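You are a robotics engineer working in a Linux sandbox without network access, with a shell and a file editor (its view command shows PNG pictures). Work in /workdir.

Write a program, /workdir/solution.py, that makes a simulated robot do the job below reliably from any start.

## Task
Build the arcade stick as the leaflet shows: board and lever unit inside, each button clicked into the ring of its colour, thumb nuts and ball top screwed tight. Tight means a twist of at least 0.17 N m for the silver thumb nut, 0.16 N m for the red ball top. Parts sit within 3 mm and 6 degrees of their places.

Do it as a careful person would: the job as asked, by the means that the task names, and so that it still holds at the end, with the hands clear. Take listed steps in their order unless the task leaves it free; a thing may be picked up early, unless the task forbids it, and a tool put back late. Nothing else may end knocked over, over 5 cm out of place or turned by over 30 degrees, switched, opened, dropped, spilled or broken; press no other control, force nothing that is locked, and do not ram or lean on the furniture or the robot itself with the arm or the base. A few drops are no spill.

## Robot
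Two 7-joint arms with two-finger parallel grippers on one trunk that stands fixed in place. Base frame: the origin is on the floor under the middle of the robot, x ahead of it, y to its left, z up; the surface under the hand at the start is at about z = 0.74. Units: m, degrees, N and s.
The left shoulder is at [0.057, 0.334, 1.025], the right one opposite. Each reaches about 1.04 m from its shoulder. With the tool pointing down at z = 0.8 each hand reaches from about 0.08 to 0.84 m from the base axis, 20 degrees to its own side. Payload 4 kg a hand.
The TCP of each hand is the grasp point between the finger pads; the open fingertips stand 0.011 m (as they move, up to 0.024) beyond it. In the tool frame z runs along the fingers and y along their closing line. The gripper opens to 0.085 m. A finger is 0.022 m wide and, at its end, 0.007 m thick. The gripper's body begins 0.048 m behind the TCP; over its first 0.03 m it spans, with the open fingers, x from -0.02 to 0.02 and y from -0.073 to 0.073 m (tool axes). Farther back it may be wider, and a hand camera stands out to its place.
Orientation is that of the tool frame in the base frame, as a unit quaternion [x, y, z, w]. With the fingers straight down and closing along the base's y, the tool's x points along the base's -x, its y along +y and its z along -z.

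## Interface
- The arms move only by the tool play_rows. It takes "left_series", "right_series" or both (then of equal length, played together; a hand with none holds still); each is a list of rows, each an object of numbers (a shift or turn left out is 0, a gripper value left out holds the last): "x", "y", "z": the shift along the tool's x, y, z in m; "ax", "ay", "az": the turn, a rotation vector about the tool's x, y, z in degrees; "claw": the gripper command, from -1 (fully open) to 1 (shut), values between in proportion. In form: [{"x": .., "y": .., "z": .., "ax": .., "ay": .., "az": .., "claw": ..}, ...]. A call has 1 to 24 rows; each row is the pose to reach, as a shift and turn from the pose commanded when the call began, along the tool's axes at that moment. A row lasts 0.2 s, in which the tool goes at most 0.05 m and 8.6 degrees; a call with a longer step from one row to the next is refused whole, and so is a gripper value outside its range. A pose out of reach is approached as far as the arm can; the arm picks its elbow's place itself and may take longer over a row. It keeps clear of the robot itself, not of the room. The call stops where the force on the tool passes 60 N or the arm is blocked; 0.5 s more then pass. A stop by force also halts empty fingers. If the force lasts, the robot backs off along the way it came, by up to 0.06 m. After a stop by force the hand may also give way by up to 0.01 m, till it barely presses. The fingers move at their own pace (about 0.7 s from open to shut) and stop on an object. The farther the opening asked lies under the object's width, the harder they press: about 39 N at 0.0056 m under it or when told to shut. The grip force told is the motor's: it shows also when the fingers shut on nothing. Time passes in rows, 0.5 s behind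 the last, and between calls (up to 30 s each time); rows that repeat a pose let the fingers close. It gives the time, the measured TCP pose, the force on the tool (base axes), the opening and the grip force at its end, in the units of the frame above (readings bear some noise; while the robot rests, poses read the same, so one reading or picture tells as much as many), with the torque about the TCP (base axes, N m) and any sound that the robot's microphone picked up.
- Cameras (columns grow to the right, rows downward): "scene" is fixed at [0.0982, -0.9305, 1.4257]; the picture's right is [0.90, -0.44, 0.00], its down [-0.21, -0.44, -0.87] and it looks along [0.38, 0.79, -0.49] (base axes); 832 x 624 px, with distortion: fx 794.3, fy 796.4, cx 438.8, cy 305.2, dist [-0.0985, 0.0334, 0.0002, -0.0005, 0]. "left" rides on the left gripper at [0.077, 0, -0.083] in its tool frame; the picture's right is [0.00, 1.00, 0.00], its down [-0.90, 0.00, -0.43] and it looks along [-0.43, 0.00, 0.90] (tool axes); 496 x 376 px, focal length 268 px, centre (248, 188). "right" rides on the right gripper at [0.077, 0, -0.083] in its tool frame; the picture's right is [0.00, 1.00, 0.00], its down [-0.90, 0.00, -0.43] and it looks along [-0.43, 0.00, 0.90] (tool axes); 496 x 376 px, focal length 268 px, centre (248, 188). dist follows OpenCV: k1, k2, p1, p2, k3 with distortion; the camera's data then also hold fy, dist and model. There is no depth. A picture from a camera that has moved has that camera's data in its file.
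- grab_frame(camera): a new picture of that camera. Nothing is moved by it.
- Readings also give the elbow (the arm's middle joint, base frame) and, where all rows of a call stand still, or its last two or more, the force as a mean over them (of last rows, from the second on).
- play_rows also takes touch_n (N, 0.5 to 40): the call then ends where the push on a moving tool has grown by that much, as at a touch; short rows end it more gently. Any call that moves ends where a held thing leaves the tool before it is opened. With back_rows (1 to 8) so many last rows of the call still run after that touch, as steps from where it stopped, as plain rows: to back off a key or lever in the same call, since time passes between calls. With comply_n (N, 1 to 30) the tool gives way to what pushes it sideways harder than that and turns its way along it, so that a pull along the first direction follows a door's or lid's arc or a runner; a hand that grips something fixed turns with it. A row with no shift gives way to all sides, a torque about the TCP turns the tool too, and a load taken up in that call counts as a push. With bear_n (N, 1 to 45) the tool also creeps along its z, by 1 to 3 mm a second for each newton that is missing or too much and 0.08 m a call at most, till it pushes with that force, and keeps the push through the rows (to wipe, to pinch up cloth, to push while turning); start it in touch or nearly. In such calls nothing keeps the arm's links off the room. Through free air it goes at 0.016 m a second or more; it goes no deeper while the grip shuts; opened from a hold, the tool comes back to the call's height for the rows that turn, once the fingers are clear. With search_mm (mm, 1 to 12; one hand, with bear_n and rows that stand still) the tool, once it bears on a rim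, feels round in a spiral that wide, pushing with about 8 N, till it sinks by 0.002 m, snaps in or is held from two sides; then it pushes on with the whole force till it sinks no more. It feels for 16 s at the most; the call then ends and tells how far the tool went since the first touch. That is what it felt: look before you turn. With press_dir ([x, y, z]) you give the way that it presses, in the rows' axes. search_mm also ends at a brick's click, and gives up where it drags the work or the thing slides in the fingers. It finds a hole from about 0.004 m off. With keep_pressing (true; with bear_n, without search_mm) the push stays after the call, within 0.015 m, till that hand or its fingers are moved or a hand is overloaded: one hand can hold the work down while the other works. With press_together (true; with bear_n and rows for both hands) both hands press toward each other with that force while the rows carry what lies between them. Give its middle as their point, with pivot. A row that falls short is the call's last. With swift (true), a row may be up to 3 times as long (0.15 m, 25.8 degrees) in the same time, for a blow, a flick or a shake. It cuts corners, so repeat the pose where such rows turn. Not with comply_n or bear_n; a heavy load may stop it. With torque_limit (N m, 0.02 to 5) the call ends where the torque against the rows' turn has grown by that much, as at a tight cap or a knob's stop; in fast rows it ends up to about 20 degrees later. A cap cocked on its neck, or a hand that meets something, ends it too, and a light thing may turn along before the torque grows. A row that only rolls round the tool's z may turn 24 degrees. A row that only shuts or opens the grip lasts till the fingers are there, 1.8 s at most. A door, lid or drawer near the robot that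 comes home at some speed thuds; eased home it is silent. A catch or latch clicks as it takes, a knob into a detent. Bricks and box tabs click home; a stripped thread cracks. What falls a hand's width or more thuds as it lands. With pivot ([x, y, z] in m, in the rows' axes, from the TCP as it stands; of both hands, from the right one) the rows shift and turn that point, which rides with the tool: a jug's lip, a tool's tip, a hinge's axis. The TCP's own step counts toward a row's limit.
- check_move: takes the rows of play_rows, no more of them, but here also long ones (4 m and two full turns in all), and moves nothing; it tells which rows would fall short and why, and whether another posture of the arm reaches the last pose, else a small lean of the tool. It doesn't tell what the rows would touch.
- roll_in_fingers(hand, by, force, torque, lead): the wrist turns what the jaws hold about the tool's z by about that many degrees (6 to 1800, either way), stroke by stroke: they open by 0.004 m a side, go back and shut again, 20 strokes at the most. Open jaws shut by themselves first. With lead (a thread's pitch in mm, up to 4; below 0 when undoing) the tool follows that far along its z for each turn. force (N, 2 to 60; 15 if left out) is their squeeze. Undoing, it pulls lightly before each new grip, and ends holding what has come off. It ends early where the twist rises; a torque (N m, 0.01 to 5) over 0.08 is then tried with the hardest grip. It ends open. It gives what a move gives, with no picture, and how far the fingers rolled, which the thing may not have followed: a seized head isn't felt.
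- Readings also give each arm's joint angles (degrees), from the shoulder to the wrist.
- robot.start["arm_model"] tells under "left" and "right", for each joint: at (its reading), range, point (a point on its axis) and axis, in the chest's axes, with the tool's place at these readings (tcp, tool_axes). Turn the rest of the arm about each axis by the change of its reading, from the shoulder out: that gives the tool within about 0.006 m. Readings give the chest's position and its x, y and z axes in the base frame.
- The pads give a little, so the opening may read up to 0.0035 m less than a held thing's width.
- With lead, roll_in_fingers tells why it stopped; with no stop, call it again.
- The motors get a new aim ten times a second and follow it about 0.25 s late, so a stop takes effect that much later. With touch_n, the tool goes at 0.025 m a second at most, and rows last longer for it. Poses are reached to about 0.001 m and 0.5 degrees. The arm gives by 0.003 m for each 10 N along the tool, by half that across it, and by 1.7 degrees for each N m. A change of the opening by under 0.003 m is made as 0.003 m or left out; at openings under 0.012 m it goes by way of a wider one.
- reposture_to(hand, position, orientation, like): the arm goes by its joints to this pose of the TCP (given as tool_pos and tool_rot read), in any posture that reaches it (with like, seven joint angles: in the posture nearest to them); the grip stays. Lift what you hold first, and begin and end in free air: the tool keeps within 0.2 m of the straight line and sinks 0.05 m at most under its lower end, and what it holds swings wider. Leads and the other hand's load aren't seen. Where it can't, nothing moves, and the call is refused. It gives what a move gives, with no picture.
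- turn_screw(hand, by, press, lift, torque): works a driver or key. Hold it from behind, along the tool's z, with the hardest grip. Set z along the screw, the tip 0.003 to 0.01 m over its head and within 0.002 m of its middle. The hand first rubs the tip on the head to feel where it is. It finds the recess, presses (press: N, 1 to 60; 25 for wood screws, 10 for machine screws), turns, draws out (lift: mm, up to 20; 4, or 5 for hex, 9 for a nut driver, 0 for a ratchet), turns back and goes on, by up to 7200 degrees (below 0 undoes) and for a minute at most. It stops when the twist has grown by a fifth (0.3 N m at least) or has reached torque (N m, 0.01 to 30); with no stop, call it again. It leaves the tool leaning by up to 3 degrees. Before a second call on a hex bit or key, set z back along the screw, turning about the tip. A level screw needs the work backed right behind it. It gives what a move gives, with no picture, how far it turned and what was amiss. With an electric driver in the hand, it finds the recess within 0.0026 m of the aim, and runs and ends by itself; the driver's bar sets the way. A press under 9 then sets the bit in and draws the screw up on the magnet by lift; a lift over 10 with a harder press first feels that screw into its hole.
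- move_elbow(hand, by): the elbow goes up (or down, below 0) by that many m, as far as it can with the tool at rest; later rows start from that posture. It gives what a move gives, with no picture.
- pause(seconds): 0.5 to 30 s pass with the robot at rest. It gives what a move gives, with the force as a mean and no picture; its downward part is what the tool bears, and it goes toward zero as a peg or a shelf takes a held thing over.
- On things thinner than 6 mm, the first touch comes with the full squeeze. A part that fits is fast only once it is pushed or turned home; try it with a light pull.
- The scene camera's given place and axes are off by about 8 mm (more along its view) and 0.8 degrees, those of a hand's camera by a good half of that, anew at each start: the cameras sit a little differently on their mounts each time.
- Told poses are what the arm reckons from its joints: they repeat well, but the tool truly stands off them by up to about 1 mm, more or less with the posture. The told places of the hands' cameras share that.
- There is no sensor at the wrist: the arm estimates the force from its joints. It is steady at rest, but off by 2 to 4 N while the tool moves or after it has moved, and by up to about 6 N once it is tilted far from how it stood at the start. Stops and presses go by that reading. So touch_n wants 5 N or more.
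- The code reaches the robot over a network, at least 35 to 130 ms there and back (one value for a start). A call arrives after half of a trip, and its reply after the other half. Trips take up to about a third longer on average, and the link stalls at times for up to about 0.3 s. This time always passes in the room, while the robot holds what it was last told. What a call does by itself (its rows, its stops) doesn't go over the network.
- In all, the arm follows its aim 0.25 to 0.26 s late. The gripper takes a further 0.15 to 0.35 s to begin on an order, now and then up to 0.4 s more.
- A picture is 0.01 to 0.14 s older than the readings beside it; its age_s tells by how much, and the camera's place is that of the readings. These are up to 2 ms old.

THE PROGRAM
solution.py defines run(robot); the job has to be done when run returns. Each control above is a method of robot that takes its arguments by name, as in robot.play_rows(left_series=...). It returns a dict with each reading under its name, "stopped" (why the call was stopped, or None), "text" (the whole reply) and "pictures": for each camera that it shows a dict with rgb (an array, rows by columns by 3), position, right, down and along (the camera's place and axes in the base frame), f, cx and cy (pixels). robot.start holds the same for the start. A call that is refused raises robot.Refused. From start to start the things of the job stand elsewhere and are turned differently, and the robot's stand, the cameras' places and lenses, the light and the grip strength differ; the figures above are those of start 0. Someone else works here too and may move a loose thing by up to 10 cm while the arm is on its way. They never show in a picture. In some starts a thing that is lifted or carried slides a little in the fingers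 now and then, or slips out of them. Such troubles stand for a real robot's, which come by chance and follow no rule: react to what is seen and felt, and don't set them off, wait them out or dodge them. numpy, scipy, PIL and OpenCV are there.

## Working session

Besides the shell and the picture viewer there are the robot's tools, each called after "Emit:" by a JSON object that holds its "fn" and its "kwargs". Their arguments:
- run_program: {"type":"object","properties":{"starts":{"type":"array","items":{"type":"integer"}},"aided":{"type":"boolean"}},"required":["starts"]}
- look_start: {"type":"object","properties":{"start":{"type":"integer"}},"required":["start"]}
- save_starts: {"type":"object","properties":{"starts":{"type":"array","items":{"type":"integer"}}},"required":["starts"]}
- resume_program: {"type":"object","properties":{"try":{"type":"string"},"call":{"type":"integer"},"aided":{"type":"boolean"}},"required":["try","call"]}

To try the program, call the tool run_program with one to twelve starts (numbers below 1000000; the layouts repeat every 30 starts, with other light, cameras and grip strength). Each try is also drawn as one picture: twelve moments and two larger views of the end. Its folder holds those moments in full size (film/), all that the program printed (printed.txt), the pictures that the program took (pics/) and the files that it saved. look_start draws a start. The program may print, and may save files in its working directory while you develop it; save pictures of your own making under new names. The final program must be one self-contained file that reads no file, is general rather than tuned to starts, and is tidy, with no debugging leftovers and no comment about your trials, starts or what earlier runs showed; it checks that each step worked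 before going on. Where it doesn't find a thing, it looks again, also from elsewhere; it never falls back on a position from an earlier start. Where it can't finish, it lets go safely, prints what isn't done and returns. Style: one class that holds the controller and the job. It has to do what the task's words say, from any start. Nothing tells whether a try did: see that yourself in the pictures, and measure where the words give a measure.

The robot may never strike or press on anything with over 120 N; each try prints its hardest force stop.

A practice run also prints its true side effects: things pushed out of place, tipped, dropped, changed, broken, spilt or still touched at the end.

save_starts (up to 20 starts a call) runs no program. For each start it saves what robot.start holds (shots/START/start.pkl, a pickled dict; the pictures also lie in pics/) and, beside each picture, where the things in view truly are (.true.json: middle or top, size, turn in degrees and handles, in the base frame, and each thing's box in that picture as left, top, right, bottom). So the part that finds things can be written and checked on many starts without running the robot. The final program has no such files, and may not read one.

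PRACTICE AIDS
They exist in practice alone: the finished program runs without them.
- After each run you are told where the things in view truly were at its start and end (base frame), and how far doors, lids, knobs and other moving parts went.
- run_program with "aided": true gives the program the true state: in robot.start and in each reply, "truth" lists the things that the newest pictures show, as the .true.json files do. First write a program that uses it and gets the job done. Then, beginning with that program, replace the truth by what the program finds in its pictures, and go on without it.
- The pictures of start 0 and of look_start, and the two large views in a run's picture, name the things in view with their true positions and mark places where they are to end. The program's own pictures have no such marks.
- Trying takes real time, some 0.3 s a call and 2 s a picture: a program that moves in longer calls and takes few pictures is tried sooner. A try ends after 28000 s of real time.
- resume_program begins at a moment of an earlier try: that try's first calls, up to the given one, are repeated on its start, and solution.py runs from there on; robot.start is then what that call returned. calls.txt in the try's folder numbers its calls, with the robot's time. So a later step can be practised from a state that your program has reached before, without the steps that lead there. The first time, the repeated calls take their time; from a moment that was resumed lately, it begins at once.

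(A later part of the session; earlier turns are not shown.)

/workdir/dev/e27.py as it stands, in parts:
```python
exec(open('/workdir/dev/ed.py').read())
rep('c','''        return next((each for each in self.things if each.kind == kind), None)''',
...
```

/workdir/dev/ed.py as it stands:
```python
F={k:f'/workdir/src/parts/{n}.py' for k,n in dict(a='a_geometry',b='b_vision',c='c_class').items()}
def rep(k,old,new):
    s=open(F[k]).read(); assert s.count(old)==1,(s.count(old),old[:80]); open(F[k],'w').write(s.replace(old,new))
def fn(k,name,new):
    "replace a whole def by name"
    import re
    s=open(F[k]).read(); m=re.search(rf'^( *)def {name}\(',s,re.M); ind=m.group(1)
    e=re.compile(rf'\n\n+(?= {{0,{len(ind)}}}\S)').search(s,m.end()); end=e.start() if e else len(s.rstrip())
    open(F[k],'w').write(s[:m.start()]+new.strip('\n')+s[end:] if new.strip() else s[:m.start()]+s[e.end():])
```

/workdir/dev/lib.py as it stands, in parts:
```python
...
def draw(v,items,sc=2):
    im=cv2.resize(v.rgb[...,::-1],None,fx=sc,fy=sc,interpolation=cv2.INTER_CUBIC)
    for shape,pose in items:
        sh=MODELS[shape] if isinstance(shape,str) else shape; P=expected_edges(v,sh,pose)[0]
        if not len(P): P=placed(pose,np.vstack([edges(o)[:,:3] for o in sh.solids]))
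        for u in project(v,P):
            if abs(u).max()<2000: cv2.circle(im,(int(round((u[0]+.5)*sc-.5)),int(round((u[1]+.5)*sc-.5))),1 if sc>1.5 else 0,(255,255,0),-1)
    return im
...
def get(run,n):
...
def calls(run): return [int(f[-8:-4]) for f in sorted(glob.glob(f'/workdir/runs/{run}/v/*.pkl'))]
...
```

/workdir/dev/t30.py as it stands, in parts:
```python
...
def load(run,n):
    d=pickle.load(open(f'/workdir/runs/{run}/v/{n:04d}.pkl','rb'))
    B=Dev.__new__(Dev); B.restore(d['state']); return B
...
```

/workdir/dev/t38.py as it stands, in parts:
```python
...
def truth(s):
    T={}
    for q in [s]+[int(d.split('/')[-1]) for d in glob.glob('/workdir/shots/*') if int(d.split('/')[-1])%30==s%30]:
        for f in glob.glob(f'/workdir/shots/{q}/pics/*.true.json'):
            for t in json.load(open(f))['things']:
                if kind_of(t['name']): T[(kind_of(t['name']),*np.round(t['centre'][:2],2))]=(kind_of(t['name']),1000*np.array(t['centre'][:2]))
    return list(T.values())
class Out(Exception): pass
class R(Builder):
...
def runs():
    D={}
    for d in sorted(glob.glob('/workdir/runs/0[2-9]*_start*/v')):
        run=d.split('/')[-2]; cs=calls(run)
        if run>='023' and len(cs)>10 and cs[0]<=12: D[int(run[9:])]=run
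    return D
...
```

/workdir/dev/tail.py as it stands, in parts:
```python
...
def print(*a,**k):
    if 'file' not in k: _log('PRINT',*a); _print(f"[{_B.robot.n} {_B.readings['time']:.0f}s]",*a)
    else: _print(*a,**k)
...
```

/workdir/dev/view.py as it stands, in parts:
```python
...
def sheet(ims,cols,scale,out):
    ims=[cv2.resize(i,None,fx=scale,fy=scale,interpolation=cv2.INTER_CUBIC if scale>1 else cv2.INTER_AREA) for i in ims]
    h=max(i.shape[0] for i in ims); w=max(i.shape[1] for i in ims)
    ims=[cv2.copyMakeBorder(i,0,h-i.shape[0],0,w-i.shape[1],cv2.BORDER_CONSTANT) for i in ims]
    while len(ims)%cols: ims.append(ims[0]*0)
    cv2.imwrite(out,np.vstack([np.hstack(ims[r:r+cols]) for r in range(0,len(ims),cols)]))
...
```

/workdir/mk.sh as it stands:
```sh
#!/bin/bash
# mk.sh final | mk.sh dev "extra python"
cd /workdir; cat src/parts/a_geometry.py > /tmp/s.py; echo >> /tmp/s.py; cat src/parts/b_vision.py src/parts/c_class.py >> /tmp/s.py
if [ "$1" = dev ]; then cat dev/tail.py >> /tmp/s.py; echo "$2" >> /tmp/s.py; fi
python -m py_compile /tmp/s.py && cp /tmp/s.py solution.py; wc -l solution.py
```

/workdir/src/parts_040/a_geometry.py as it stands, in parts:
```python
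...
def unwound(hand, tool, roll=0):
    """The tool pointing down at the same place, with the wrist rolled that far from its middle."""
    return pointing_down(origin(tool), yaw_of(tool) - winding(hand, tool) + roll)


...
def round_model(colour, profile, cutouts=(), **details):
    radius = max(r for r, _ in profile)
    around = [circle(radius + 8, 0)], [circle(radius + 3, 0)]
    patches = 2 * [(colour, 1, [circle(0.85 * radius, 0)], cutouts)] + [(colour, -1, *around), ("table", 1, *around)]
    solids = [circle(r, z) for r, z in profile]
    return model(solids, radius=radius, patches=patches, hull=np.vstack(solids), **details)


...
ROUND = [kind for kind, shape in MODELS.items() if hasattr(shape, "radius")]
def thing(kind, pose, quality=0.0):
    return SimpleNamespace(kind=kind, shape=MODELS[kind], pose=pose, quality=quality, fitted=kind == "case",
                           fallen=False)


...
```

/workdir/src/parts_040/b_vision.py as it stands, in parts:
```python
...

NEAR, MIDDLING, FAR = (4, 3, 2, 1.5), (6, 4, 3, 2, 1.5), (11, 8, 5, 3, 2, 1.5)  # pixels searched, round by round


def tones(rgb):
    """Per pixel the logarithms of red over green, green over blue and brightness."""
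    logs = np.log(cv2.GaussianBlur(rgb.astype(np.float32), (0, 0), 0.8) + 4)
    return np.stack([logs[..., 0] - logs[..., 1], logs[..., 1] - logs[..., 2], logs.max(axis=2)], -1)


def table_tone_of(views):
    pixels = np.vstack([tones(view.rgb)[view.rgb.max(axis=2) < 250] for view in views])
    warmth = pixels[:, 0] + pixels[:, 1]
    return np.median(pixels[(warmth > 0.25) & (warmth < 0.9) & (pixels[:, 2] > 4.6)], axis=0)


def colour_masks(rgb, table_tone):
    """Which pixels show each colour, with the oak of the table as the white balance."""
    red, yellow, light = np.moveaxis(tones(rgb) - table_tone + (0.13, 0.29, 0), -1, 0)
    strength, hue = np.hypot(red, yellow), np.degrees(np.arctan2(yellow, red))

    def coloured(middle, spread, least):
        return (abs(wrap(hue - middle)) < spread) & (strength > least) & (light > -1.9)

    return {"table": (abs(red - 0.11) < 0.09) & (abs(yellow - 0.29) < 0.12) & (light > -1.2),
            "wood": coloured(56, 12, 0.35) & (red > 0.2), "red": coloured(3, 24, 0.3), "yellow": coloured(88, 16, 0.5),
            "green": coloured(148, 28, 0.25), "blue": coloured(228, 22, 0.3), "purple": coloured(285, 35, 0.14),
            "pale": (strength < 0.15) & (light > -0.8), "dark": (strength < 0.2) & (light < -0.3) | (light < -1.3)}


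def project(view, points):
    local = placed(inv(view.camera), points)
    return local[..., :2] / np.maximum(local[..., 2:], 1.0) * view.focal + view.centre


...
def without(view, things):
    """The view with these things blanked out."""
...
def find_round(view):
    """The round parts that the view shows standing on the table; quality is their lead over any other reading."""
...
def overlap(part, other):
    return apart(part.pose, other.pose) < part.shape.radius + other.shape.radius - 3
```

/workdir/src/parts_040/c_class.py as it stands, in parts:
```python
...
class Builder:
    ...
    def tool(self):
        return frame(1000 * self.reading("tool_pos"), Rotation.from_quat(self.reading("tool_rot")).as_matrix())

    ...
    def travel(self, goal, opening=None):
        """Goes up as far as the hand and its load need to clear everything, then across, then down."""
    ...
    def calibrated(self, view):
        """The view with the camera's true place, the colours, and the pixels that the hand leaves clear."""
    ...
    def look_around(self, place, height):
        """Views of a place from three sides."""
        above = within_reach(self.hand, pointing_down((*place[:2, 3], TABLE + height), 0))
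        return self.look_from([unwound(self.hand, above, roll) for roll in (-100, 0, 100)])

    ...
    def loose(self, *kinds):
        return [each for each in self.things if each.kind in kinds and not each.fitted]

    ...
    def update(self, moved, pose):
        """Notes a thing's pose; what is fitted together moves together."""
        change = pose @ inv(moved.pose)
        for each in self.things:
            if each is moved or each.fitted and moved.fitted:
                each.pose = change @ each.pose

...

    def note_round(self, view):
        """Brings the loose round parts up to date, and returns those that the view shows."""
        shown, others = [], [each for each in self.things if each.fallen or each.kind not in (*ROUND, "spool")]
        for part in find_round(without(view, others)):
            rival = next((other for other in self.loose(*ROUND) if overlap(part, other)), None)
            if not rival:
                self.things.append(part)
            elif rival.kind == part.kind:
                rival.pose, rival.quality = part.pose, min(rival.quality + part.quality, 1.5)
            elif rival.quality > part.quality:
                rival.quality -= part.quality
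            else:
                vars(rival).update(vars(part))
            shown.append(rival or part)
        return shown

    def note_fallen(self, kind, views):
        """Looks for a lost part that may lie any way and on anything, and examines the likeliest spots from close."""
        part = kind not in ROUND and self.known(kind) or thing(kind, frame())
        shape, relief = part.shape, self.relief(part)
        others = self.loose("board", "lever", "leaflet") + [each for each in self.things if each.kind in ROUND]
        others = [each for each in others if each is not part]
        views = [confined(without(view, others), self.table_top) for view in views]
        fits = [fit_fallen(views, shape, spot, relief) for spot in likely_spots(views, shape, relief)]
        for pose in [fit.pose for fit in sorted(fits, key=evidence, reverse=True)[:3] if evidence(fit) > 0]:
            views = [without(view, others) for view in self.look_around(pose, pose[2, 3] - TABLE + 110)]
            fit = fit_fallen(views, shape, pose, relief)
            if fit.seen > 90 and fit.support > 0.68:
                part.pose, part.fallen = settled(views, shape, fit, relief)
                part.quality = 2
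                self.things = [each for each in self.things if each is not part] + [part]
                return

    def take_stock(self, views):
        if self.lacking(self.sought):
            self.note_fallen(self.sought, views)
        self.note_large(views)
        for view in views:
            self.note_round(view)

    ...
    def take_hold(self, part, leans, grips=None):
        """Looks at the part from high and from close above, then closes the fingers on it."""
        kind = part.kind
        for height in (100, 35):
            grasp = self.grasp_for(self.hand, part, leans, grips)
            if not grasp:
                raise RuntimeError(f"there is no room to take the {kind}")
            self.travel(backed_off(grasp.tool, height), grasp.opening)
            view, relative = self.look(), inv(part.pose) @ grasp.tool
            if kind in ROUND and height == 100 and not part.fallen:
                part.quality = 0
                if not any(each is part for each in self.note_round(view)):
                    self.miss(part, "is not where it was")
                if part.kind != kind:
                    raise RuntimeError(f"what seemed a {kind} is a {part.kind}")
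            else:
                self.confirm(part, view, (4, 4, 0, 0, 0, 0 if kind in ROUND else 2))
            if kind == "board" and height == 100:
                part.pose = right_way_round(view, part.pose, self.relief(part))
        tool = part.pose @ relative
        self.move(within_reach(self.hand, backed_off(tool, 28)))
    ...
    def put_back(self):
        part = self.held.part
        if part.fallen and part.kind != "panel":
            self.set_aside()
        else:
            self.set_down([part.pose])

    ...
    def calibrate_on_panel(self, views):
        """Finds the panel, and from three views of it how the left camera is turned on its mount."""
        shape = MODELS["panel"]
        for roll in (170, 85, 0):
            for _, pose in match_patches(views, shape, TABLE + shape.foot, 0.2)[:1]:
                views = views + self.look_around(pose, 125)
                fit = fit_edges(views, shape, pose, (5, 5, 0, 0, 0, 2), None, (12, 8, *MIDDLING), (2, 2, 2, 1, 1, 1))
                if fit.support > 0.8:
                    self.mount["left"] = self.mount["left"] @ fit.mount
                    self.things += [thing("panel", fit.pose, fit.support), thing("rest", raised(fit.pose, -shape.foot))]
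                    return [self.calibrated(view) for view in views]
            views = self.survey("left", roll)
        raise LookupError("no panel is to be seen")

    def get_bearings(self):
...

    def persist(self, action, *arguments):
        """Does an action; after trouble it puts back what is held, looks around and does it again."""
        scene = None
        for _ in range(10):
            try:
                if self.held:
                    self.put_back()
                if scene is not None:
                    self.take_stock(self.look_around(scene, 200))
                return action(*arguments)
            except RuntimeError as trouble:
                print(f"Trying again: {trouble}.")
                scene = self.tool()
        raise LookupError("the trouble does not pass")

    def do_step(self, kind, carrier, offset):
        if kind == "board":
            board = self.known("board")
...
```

```bash
cd /workdir && cat > dev/e28.py <<'EOF'
exec(open('/workdir/dev/ed.py').read())
rep('a','''                           fallen=False)''','''                           examined=False, fallen=False)''')
fn('c','note_round','''
    def note_round(self, view):
        """Brings the loose round parts up to date."""
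        others = [each for each in self.things if each.fallen or each.kind not in (*ROUND, "spool")]
        for part in find_round(without(view, others)):
            rival = next((other for other in self.loose(*ROUND) if overlap(part, other)), None)
            if not rival:
                self.things.append(part)
            elif rival.kind == part.kind:
                rival.pose, rival.quality = part.pose, min(rival.quality + part.quality, 1.5)
            elif rival.quality > part.quality:
                rival.quality -= part.quality
            else:
                vars(rival).update(vars(part))
''')
rep('c','''                part.quality = 2
''','''                part.quality, part.examined = 2, True
''')
rep('c','''height == 100 and not part.fallen:
                part.quality = 0
                if not any(each is part for each in self.note_round(view)):
''','''height == 100 and not part.examined:
                part.quality = 0
                self.note_round(view)
                if not part.quality:
''')
fn('c','persist','''
    def persist(self, action, *arguments):
        """Does an action; after trouble it puts back what is held, looks around and comes again from another side."""
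        scene = None
        for attempt in range(10):
            try:
                if self.held:
                    self.put_back()
                if scene is not None:
                    self.take_stock(self.look_around(scene, 200))
                    self.travel(unwound(self.hand, self.aim, 100 * np.cos(2 * attempt)))
                return action(*arguments)
            except RuntimeError as trouble:
                print(f"Trying again: {trouble}.")
                scene = self.tool()
        raise LookupError("the trouble does not pass")
''')
rep('b','''NEAR, MIDDLING, FAR = (4, 3, 2, 1.5), (6, 4, 3, 2, 1.5), (11, 8, 5, 3, 2, 1.5)  # pixels searched, round by round
''','''NEAR, MIDDLING, FAR = (4, 3, 2, 1.5), (6, 4, 3, 2, 1.5), (11, 8, 5, 3, 2, 1.5)  # pixels searched, round by round
OAK = (0.13, 0.29)  # the table's tones in white light
''')
fn('b','table_tone_of','''
def glare(rgb):
    """Which pixels are so bright that they may be washed-out oak."""
    return (cv2.blur(rgb, (3, 3)) > (243, 230, 160)).all(axis=2)


def table_tone_of(views):
    pixels = np.vstack([np.where(glare(view.rgb)[..., None], (*OAK, 5.8), tones(view.rgb)) for view in views])
    warmth = pixels[..., 0] + pixels[..., 1]
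    return np.median(pixels[(warmth > 0.25) & (warmth < 0.9) & (pixels[..., 2] > 4.6)], axis=0)
''')
rep('b','(0.13, 0.29, 0), -1, 0)','(*OAK, 0), -1, 0)')
rep('b','''& (light > -1.2),''','''& (light > -1.2) | glare(rgb),''')
rep('c','if fit.support > 0.8:','if fit.support > 0.6:')
EOF
python dev/e28.py; python - <<'EOF'
s=open('/workdir/dev/t38.py').read()
s=s.replace("    return list(T.values())\nclass Out","""    T=list(T.values())
    for f in sorted(glob.glob('/workdir/runs/0[2-9]*_start*/step0.pkl'))[::-1]:
        if int(f.split('/')[-2][9:])%30==s%30 and f.split('/')[-2]>='023':
            for t in pickle.load(open(f,'rb'))[1]['things']:
                if t['quality']>.12 and t['kind'] in ROUND and not any(norm(t['pose'][:2,3]-p)<20 for k,p in T): T.append((t['kind'],t['pose'][:2,3]))
    return T
class Out""")
open('/workdir/dev/t38.py','w').write(s)
EOF
OMP_NUM_THREADS=1 python dev/t38.py 0 215 217; grep -h "FIT get_bearings/calibrate_on_panel" runs/0[234]*/log.txt | awk '{for(i=1;i<=NF;i++) if($i=="sup") print $(i+1)}' | sort -n | head -20 | tr '\n' ' '; ls -d runs/*start{5,35,65,95,125,155,185}
```

```text
215 MORE <20> [] False None [0.13 0.29 5.8 ]
217  [] [('white button', 0.02)] True 777 [0.12 0.26 5.44]
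2 miss 20 false 1 noleaflet 1
0.65 0.69 0.82 0.83 0.84 0.84 0.84 0.84 0.85 0.85 0.86 0.86 0.87 0.87 0.89 0.90 0.90 0.90 0.90 0.91 runs/019_start35
runs/022_start65
runs/025_start155
runs/026_start35ls: cannot access 'runs/*start5': No such file or directory
ls: cannot access 'runs/*start95': No such file or directory
ls: cannot access 'runs/*start125': No such file or directory
ls: cannot access 'runs/*start185': No such file or directory
```

```bash
cd /workdir && cat > dev/t39.py <<'EOF'
exec(open('/workdir/dev/t38.py').read().split("if __name__")[0])
b=R('040_start215',1)
try: b.get_bearings()
except Out: print('more')
print([(t.kind,round(t.quality,2)) for t in b.things], b.mount['left'])
COL=dict(table=(140,190,220),wood=(20,100,180),red=(0,0,255),yellow=(0,255,255),green=(0,200,0),blue=(255,0,0),purple=(200,0,160),pale=(255,255,255),dark=(60,60,60))
ims=[]
for h,v in b.views[3:9]:
    b.hand=h; v=b.calibrated(v); m=np.full_like(v.rgb,(0,0,0))
    for k in ('dark','purple','yellow','wood','table','red','green','blue','pale'): m[v.masks[k]]=COL[k]
    m[v.masks['pale']&v.masks['table']]=(200,230,245)
    ims+=[draw(v,[(t.shape,t.pose) for t in b.things if t.kind not in('rest','leaflet','spool')],1),m]
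VW.sheet(ims,4,.8,'/workdir/v/a.png')
EOF
python dev/t39.py
```

```text
more
[('panel', np.float64(0.65)), ('rest', 0.0), ('board', np.float64(0.83))] [[ 1.    0.   -0.   -1.7 ]
 [-0.    1.   -0.    1.42]
 [ 0.    0.    1.    3.13]
 [ 0.    0.    0.    1.  ]]
```

View /workdir/v/a.png

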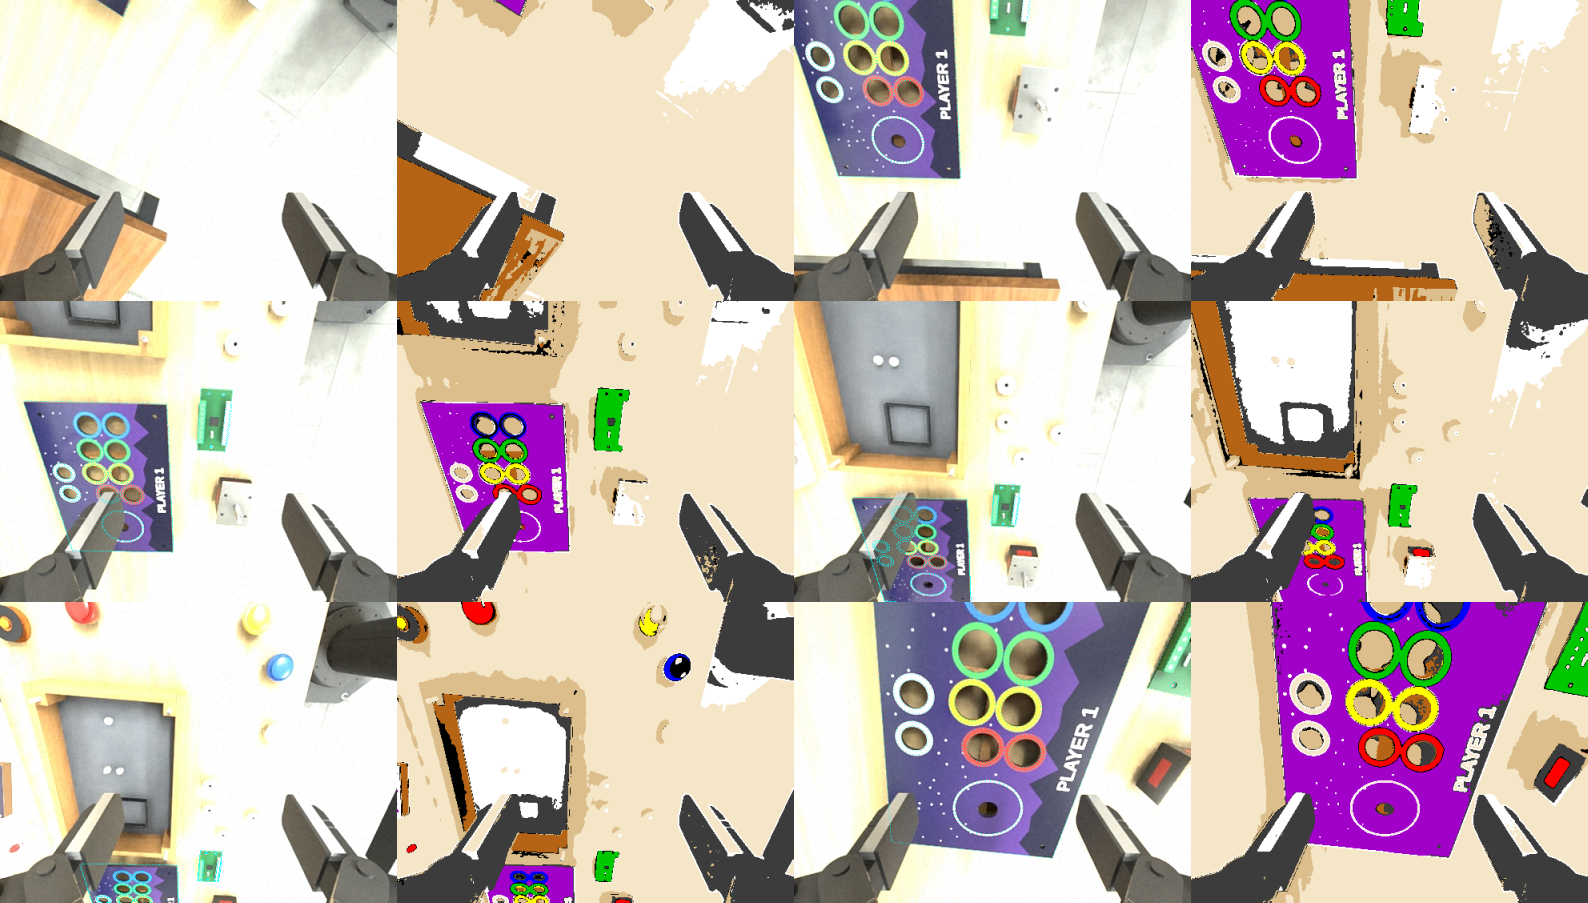

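```bash
cd /workdir && cat > dev/e29.py <<'EOF'
exec(open('/workdir/dev/ed.py').read())
rep('b','''    return {"table": (abs(red - 0.11) < 0.09) & (abs(yellow - 0.29) < 0.12) & (light > -1.2) | glare(rgb),
''','''    table = (abs(red - 0.11) < 0.09) & (abs(yellow - 0.29) < 0.12) & (light > -1.2)
    return {"table": table, "ground": table | glare(rgb),
''')
rep('a','(colour, -1, *around), ("table", 1, *around)]','(colour, -1, *around), ("ground", 1, *around)]')
EOF
python dev/e29.py; export OMP_NUM_THREADS=1; python dev/t38.py 0 -24; python dev/t38.py 195 -24
```

```text
172  ['green button'] [('green button', 0.38)] True 754 [0.17 0.37 5.22]
177  ['nut'] [] True 793 [0.13 0.27 5.31]
183  ['board'] [] True 744 [0.17 0.38 5.23]
184  ['nut'] [] True 764 [0.19 0.34 5.42]
191  [] [('cover', 0.0)] True 778 [0.12 0.3  5.25]
208  [] [('cover', 0.03)] True 824 [0.12 0.34 5.25]
213  ['board'] [] True 754 [0.14 0.31 5.1 ]
215 MORE <20> [] False None [0.13 0.29 5.8 ]
217  [] [('white button', 0.02)] True 774 [0.12 0.26 5.44]
24 miss 25 false 4 noleaflet 1
172  [] [] False 287 [0.13 0.29 5.8 ]
177  ['nut'] [] True 590 [0.13 0.29 5.8 ]
183 MORE ['board', 'washer'] [] False 165 [0.13 0.29 5.8 ]
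184  ['nut'] [] True 535 [0.13 0.29 5.8 ]
190  ['case', 'nut'] [('case', 0.57)] False 228 [0.13 0.29 5.8 ]
191  ['lever'] [] True 516 [0.13 0.29 5.8 ]
193  ['nut'] [('white button', 0.01)] True 523 [0.13 0.29 5.8 ]
194  ['nut'] [('cover', 0.01), ('white button', 0.09)] True 553 [0.13 0.29 5.8 ]
201 MORE <18> [] False None [0.13 0.29 5.8 ]
202  ['board'] [] False 402 [0.13 0.29 5.8 ]
208 MORE <19> [] False None [0.13 0.29 5.8 ]
211 MORE <18> [] False None [0.13 0.29 5.8 ]
213  ['board', 'lever'] [] False 354 [0.13 0.29 5.8 ]
215 MORE <20> [] False None [0.13 0.29 5.8 ]
216  ['lever'] [] True 466 [0.13 0.29 5.8 ]
217  ['lever', 'ball'] [('red button', 0.06)] True 651 [0.13 0.29 5.8 ]
218  ['lever', 'nut'] [('white button', 0.19)] False 266 [0.13 0.29 5.8 ]
219  ['lever'] [] True 551 [0.13 0.29 5.8 ]
224 MORE <18> [] False None [0.13 0.29 5.56]
24 miss 111 false 6 noleaflet 11
```

```bash
cd /workdir && export OMP_NUM_THREADS=1; mv src/parts src/parts_new; cp -r src/parts_040 src/parts; python dev/t38.py 195 -24; rm -r src/parts; mv src/parts_new src/parts
```

```text
169 MORE <20> [] False None [0.27 0.36 5.3 ]
172 MORE <18> [] False None [0.19 0.4  5.25]
177  ['nut'] [] True 578 [0.15 0.31 5.34]
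183 MORE <19> [] False None [0.2  0.4  5.26]
184 MORE <21> [] False None [0.24 0.38 5.34]
190 MORE <18> [] False None [0.24 0.38 5.28]
191  ['lever', 'yellow button'] [('cover', 0.0)] True 457 [0.14 0.33 5.34]
193  ['nut'] [('white button', 0.01)] True 413 [0.18 0.34 5.34]
194 MORE <21> [] False None [0.1  0.3  5.38]
200 MORE <21> [] False None [0.17 0.32 5.33]
201 MORE <18> [] False None [0.22 0.36 5.31]
202  [] [] False 319 [0.21 0.35 5.35]
205 MORE <19> [] False None [0.19 0.33 5.31]
208 MORE <18> [] False None [0.14 0.38 5.39]
211 MORE <18> [] False None [0.15 0.38 5.34]
212  ['case'] [('case', 0.56)] False 314 [0.23 0.33 5.32]
213 MORE <21> [] False None [0.18 0.36 5.25]
215 no panel is to be seen <22> [] False None [0.25 0.36 5.33]
216  ['lever'] [] False 293 [0.18 0.35 5.37]
217  ['ball'] [('white button', 0.0), ('red button', 0.06)] True 717 [0.13 0.28 5.33]
218 MORE <21> [] False None [0.19 0.39 5.28]
219  ['red button'] [] True 481 [0.17 0.36 5.38]
224 MORE <18> [] False None [0.15 0.3  5.37]
24 miss 301 false 5 noleaflet 18
```

```bash
cd /workdir && cat > dev/e30.py <<'EOF'
exec(open('/workdir/dev/ed.py').read())
s=open(F['b']).read(); a=s.index('    table = (abs(red'); b=s.index('def project')
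s=s[:a]+'''    pale, washed_out = (strength < 0.15) & (light > -0.8), glare(rgb)
    table = (abs(red - 0.11) < 0.09) & (abs(yellow - 0.29) < 0.12) & (light > -1.2) | washed_out & ~pale
    return {"table": table, "ground": table | washed_out, "pale": pale,
            "wood": coloured(56, 12, 0.35) & (red > 0.2) | coloured(75, 20, 0.42) & (rgb[..., 0] > 245),
            "red": coloured(3, 24, 0.3), "yellow": coloured(88, 16, 0.5), "green": coloured(148, 28, 0.25),
            "blue": coloured(228, 22, 0.3), "purple": coloured(285, 35, 0.14),
            "dark": (strength < 0.2) & (light < -0.3) | (light < -1.3)}


'''+s[b:]
open(F['b'],'w').write(s)
EOF
python dev/e30.py; cat > dev/t40.py <<'EOF'
exec(open('/workdir/dev/t38.py').read().split("if __name__")[0])
L=[];Rr=[]
for s,run in runs().items():
    cs=calls(run)
    for o,ns in ((Rr,cs[:3]),(L,cs[3:8])): o.append((int(np.percentile([get(run,n).rgb[:250,:,2] for n in ns],70)),s))
print(len(L),sorted(L)[::-1][:12],sorted(L)[:5]); print(sorted(Rr)[::-1][:12],sorted(Rr)[:5])
EOF
export OMP_NUM_THREADS=1; python dev/t40.py;  python dev/t38.py 195 -24
```

```text
71 [(253, 215), (169, 120), (166, 217), (159, 122), (158, 129), (158, 41), (158, 38), (156, 96), (152, 132), (152, 36), (151, 194), (149, 166)] [(99, 135), (107, 92), (107, 183), (109, 213), (110, 94)]
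[(164, 90), (160, 31), (159, 38), (158, 59), (155, 219), (154, 217), (153, 146), (151, 122), (150, 200), (150, 177), (150, 120), (148, 58)] [(97, 100), (107, 183), (107, 213), (109, 164), (109, 208)]
177  ['nut'] [] True 780 [0.13 0.29 5.8 ]
183 MORE ['board', 'washer'] [] True 727 [0.13 0.29 5.8 ]
184  ['nut'] [] True 741 [0.13 0.29 5.8 ]
190  ['case', 'nut'] [('case', 0.55)] True 707 [0.13 0.29 5.8 ]
191  ['lever'] [] True 754 [0.13 0.29 5.8 ]
193  ['nut'] [('white button', 0.01)] True 734 [0.13 0.29 5.8 ]
194  ['nut'] [('cover', 0.01), ('white button', 0.09)] True 750 [0.13 0.29 5.8 ]
201 MORE <18> [] False None [0.13 0.29 5.8 ]
202  ['board'] [] True 734 [0.13 0.29 5.8 ]
208  ['lever'] [('cover', 0.03)] True 780 [0.13 0.29 5.8 ]
211  ['ball'] [('red button', 0.13)] True 788 [0.13 0.29 5.8 ]
213  ['board', 'lever'] [] True 719 [0.13 0.29 5.8 ]
215 MORE <20> [] False None [0.13 0.29 5.8 ]
216  ['lever'] [] True 733 [0.13 0.29 5.8 ]
217  ['lever', 'ball'] [('red button', 0.06)] True 736 [0.13 0.29 5.8 ]
218  ['lever', 'nut'] [('white button', 0.19)] True 737 [0.13 0.29 5.8 ]
219  ['lever'] [] True 762 [0.13 0.29 5.8 ]
24 miss 58 false 8 noleaflet 2
```

```bash
cd /workdir && export OMP_NUM_THREADS=1; python dev/t38.py 0 -50; ./mk.sh dev ""
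```

```text
97  [] [('white button', 0.02)] True 767 [0.17 0.32 5.29]
147  ['nut'] [] True 795 [0.14 0.3  5.41]
153  ['board'] [] True 750 [0.2  0.35 5.41]
172  ['green button'] [('green button', 0.38)] True 754 [0.17 0.37 5.22]
177  ['nut'] [] True 793 [0.13 0.27 5.31]
183  ['board'] [] True 744 [0.17 0.38 5.23]
184  ['nut'] [] True 764 [0.19 0.34 5.42]
191  [] [('cover', 0.0)] True 778 [0.12 0.3  5.25]
208  [] [('cover', 0.03)] True 824 [0.12 0.34 5.25]
213  ['board'] [] True 754 [0.14 0.31 5.1 ]
215 MORE <20> [] False None [0.13 0.29 5.8 ]
217  [] [('white button', 0.02)] True 777 [0.12 0.26 5.44]
50 miss 27 false 5 noleaflet 1
1447 solution.py
```

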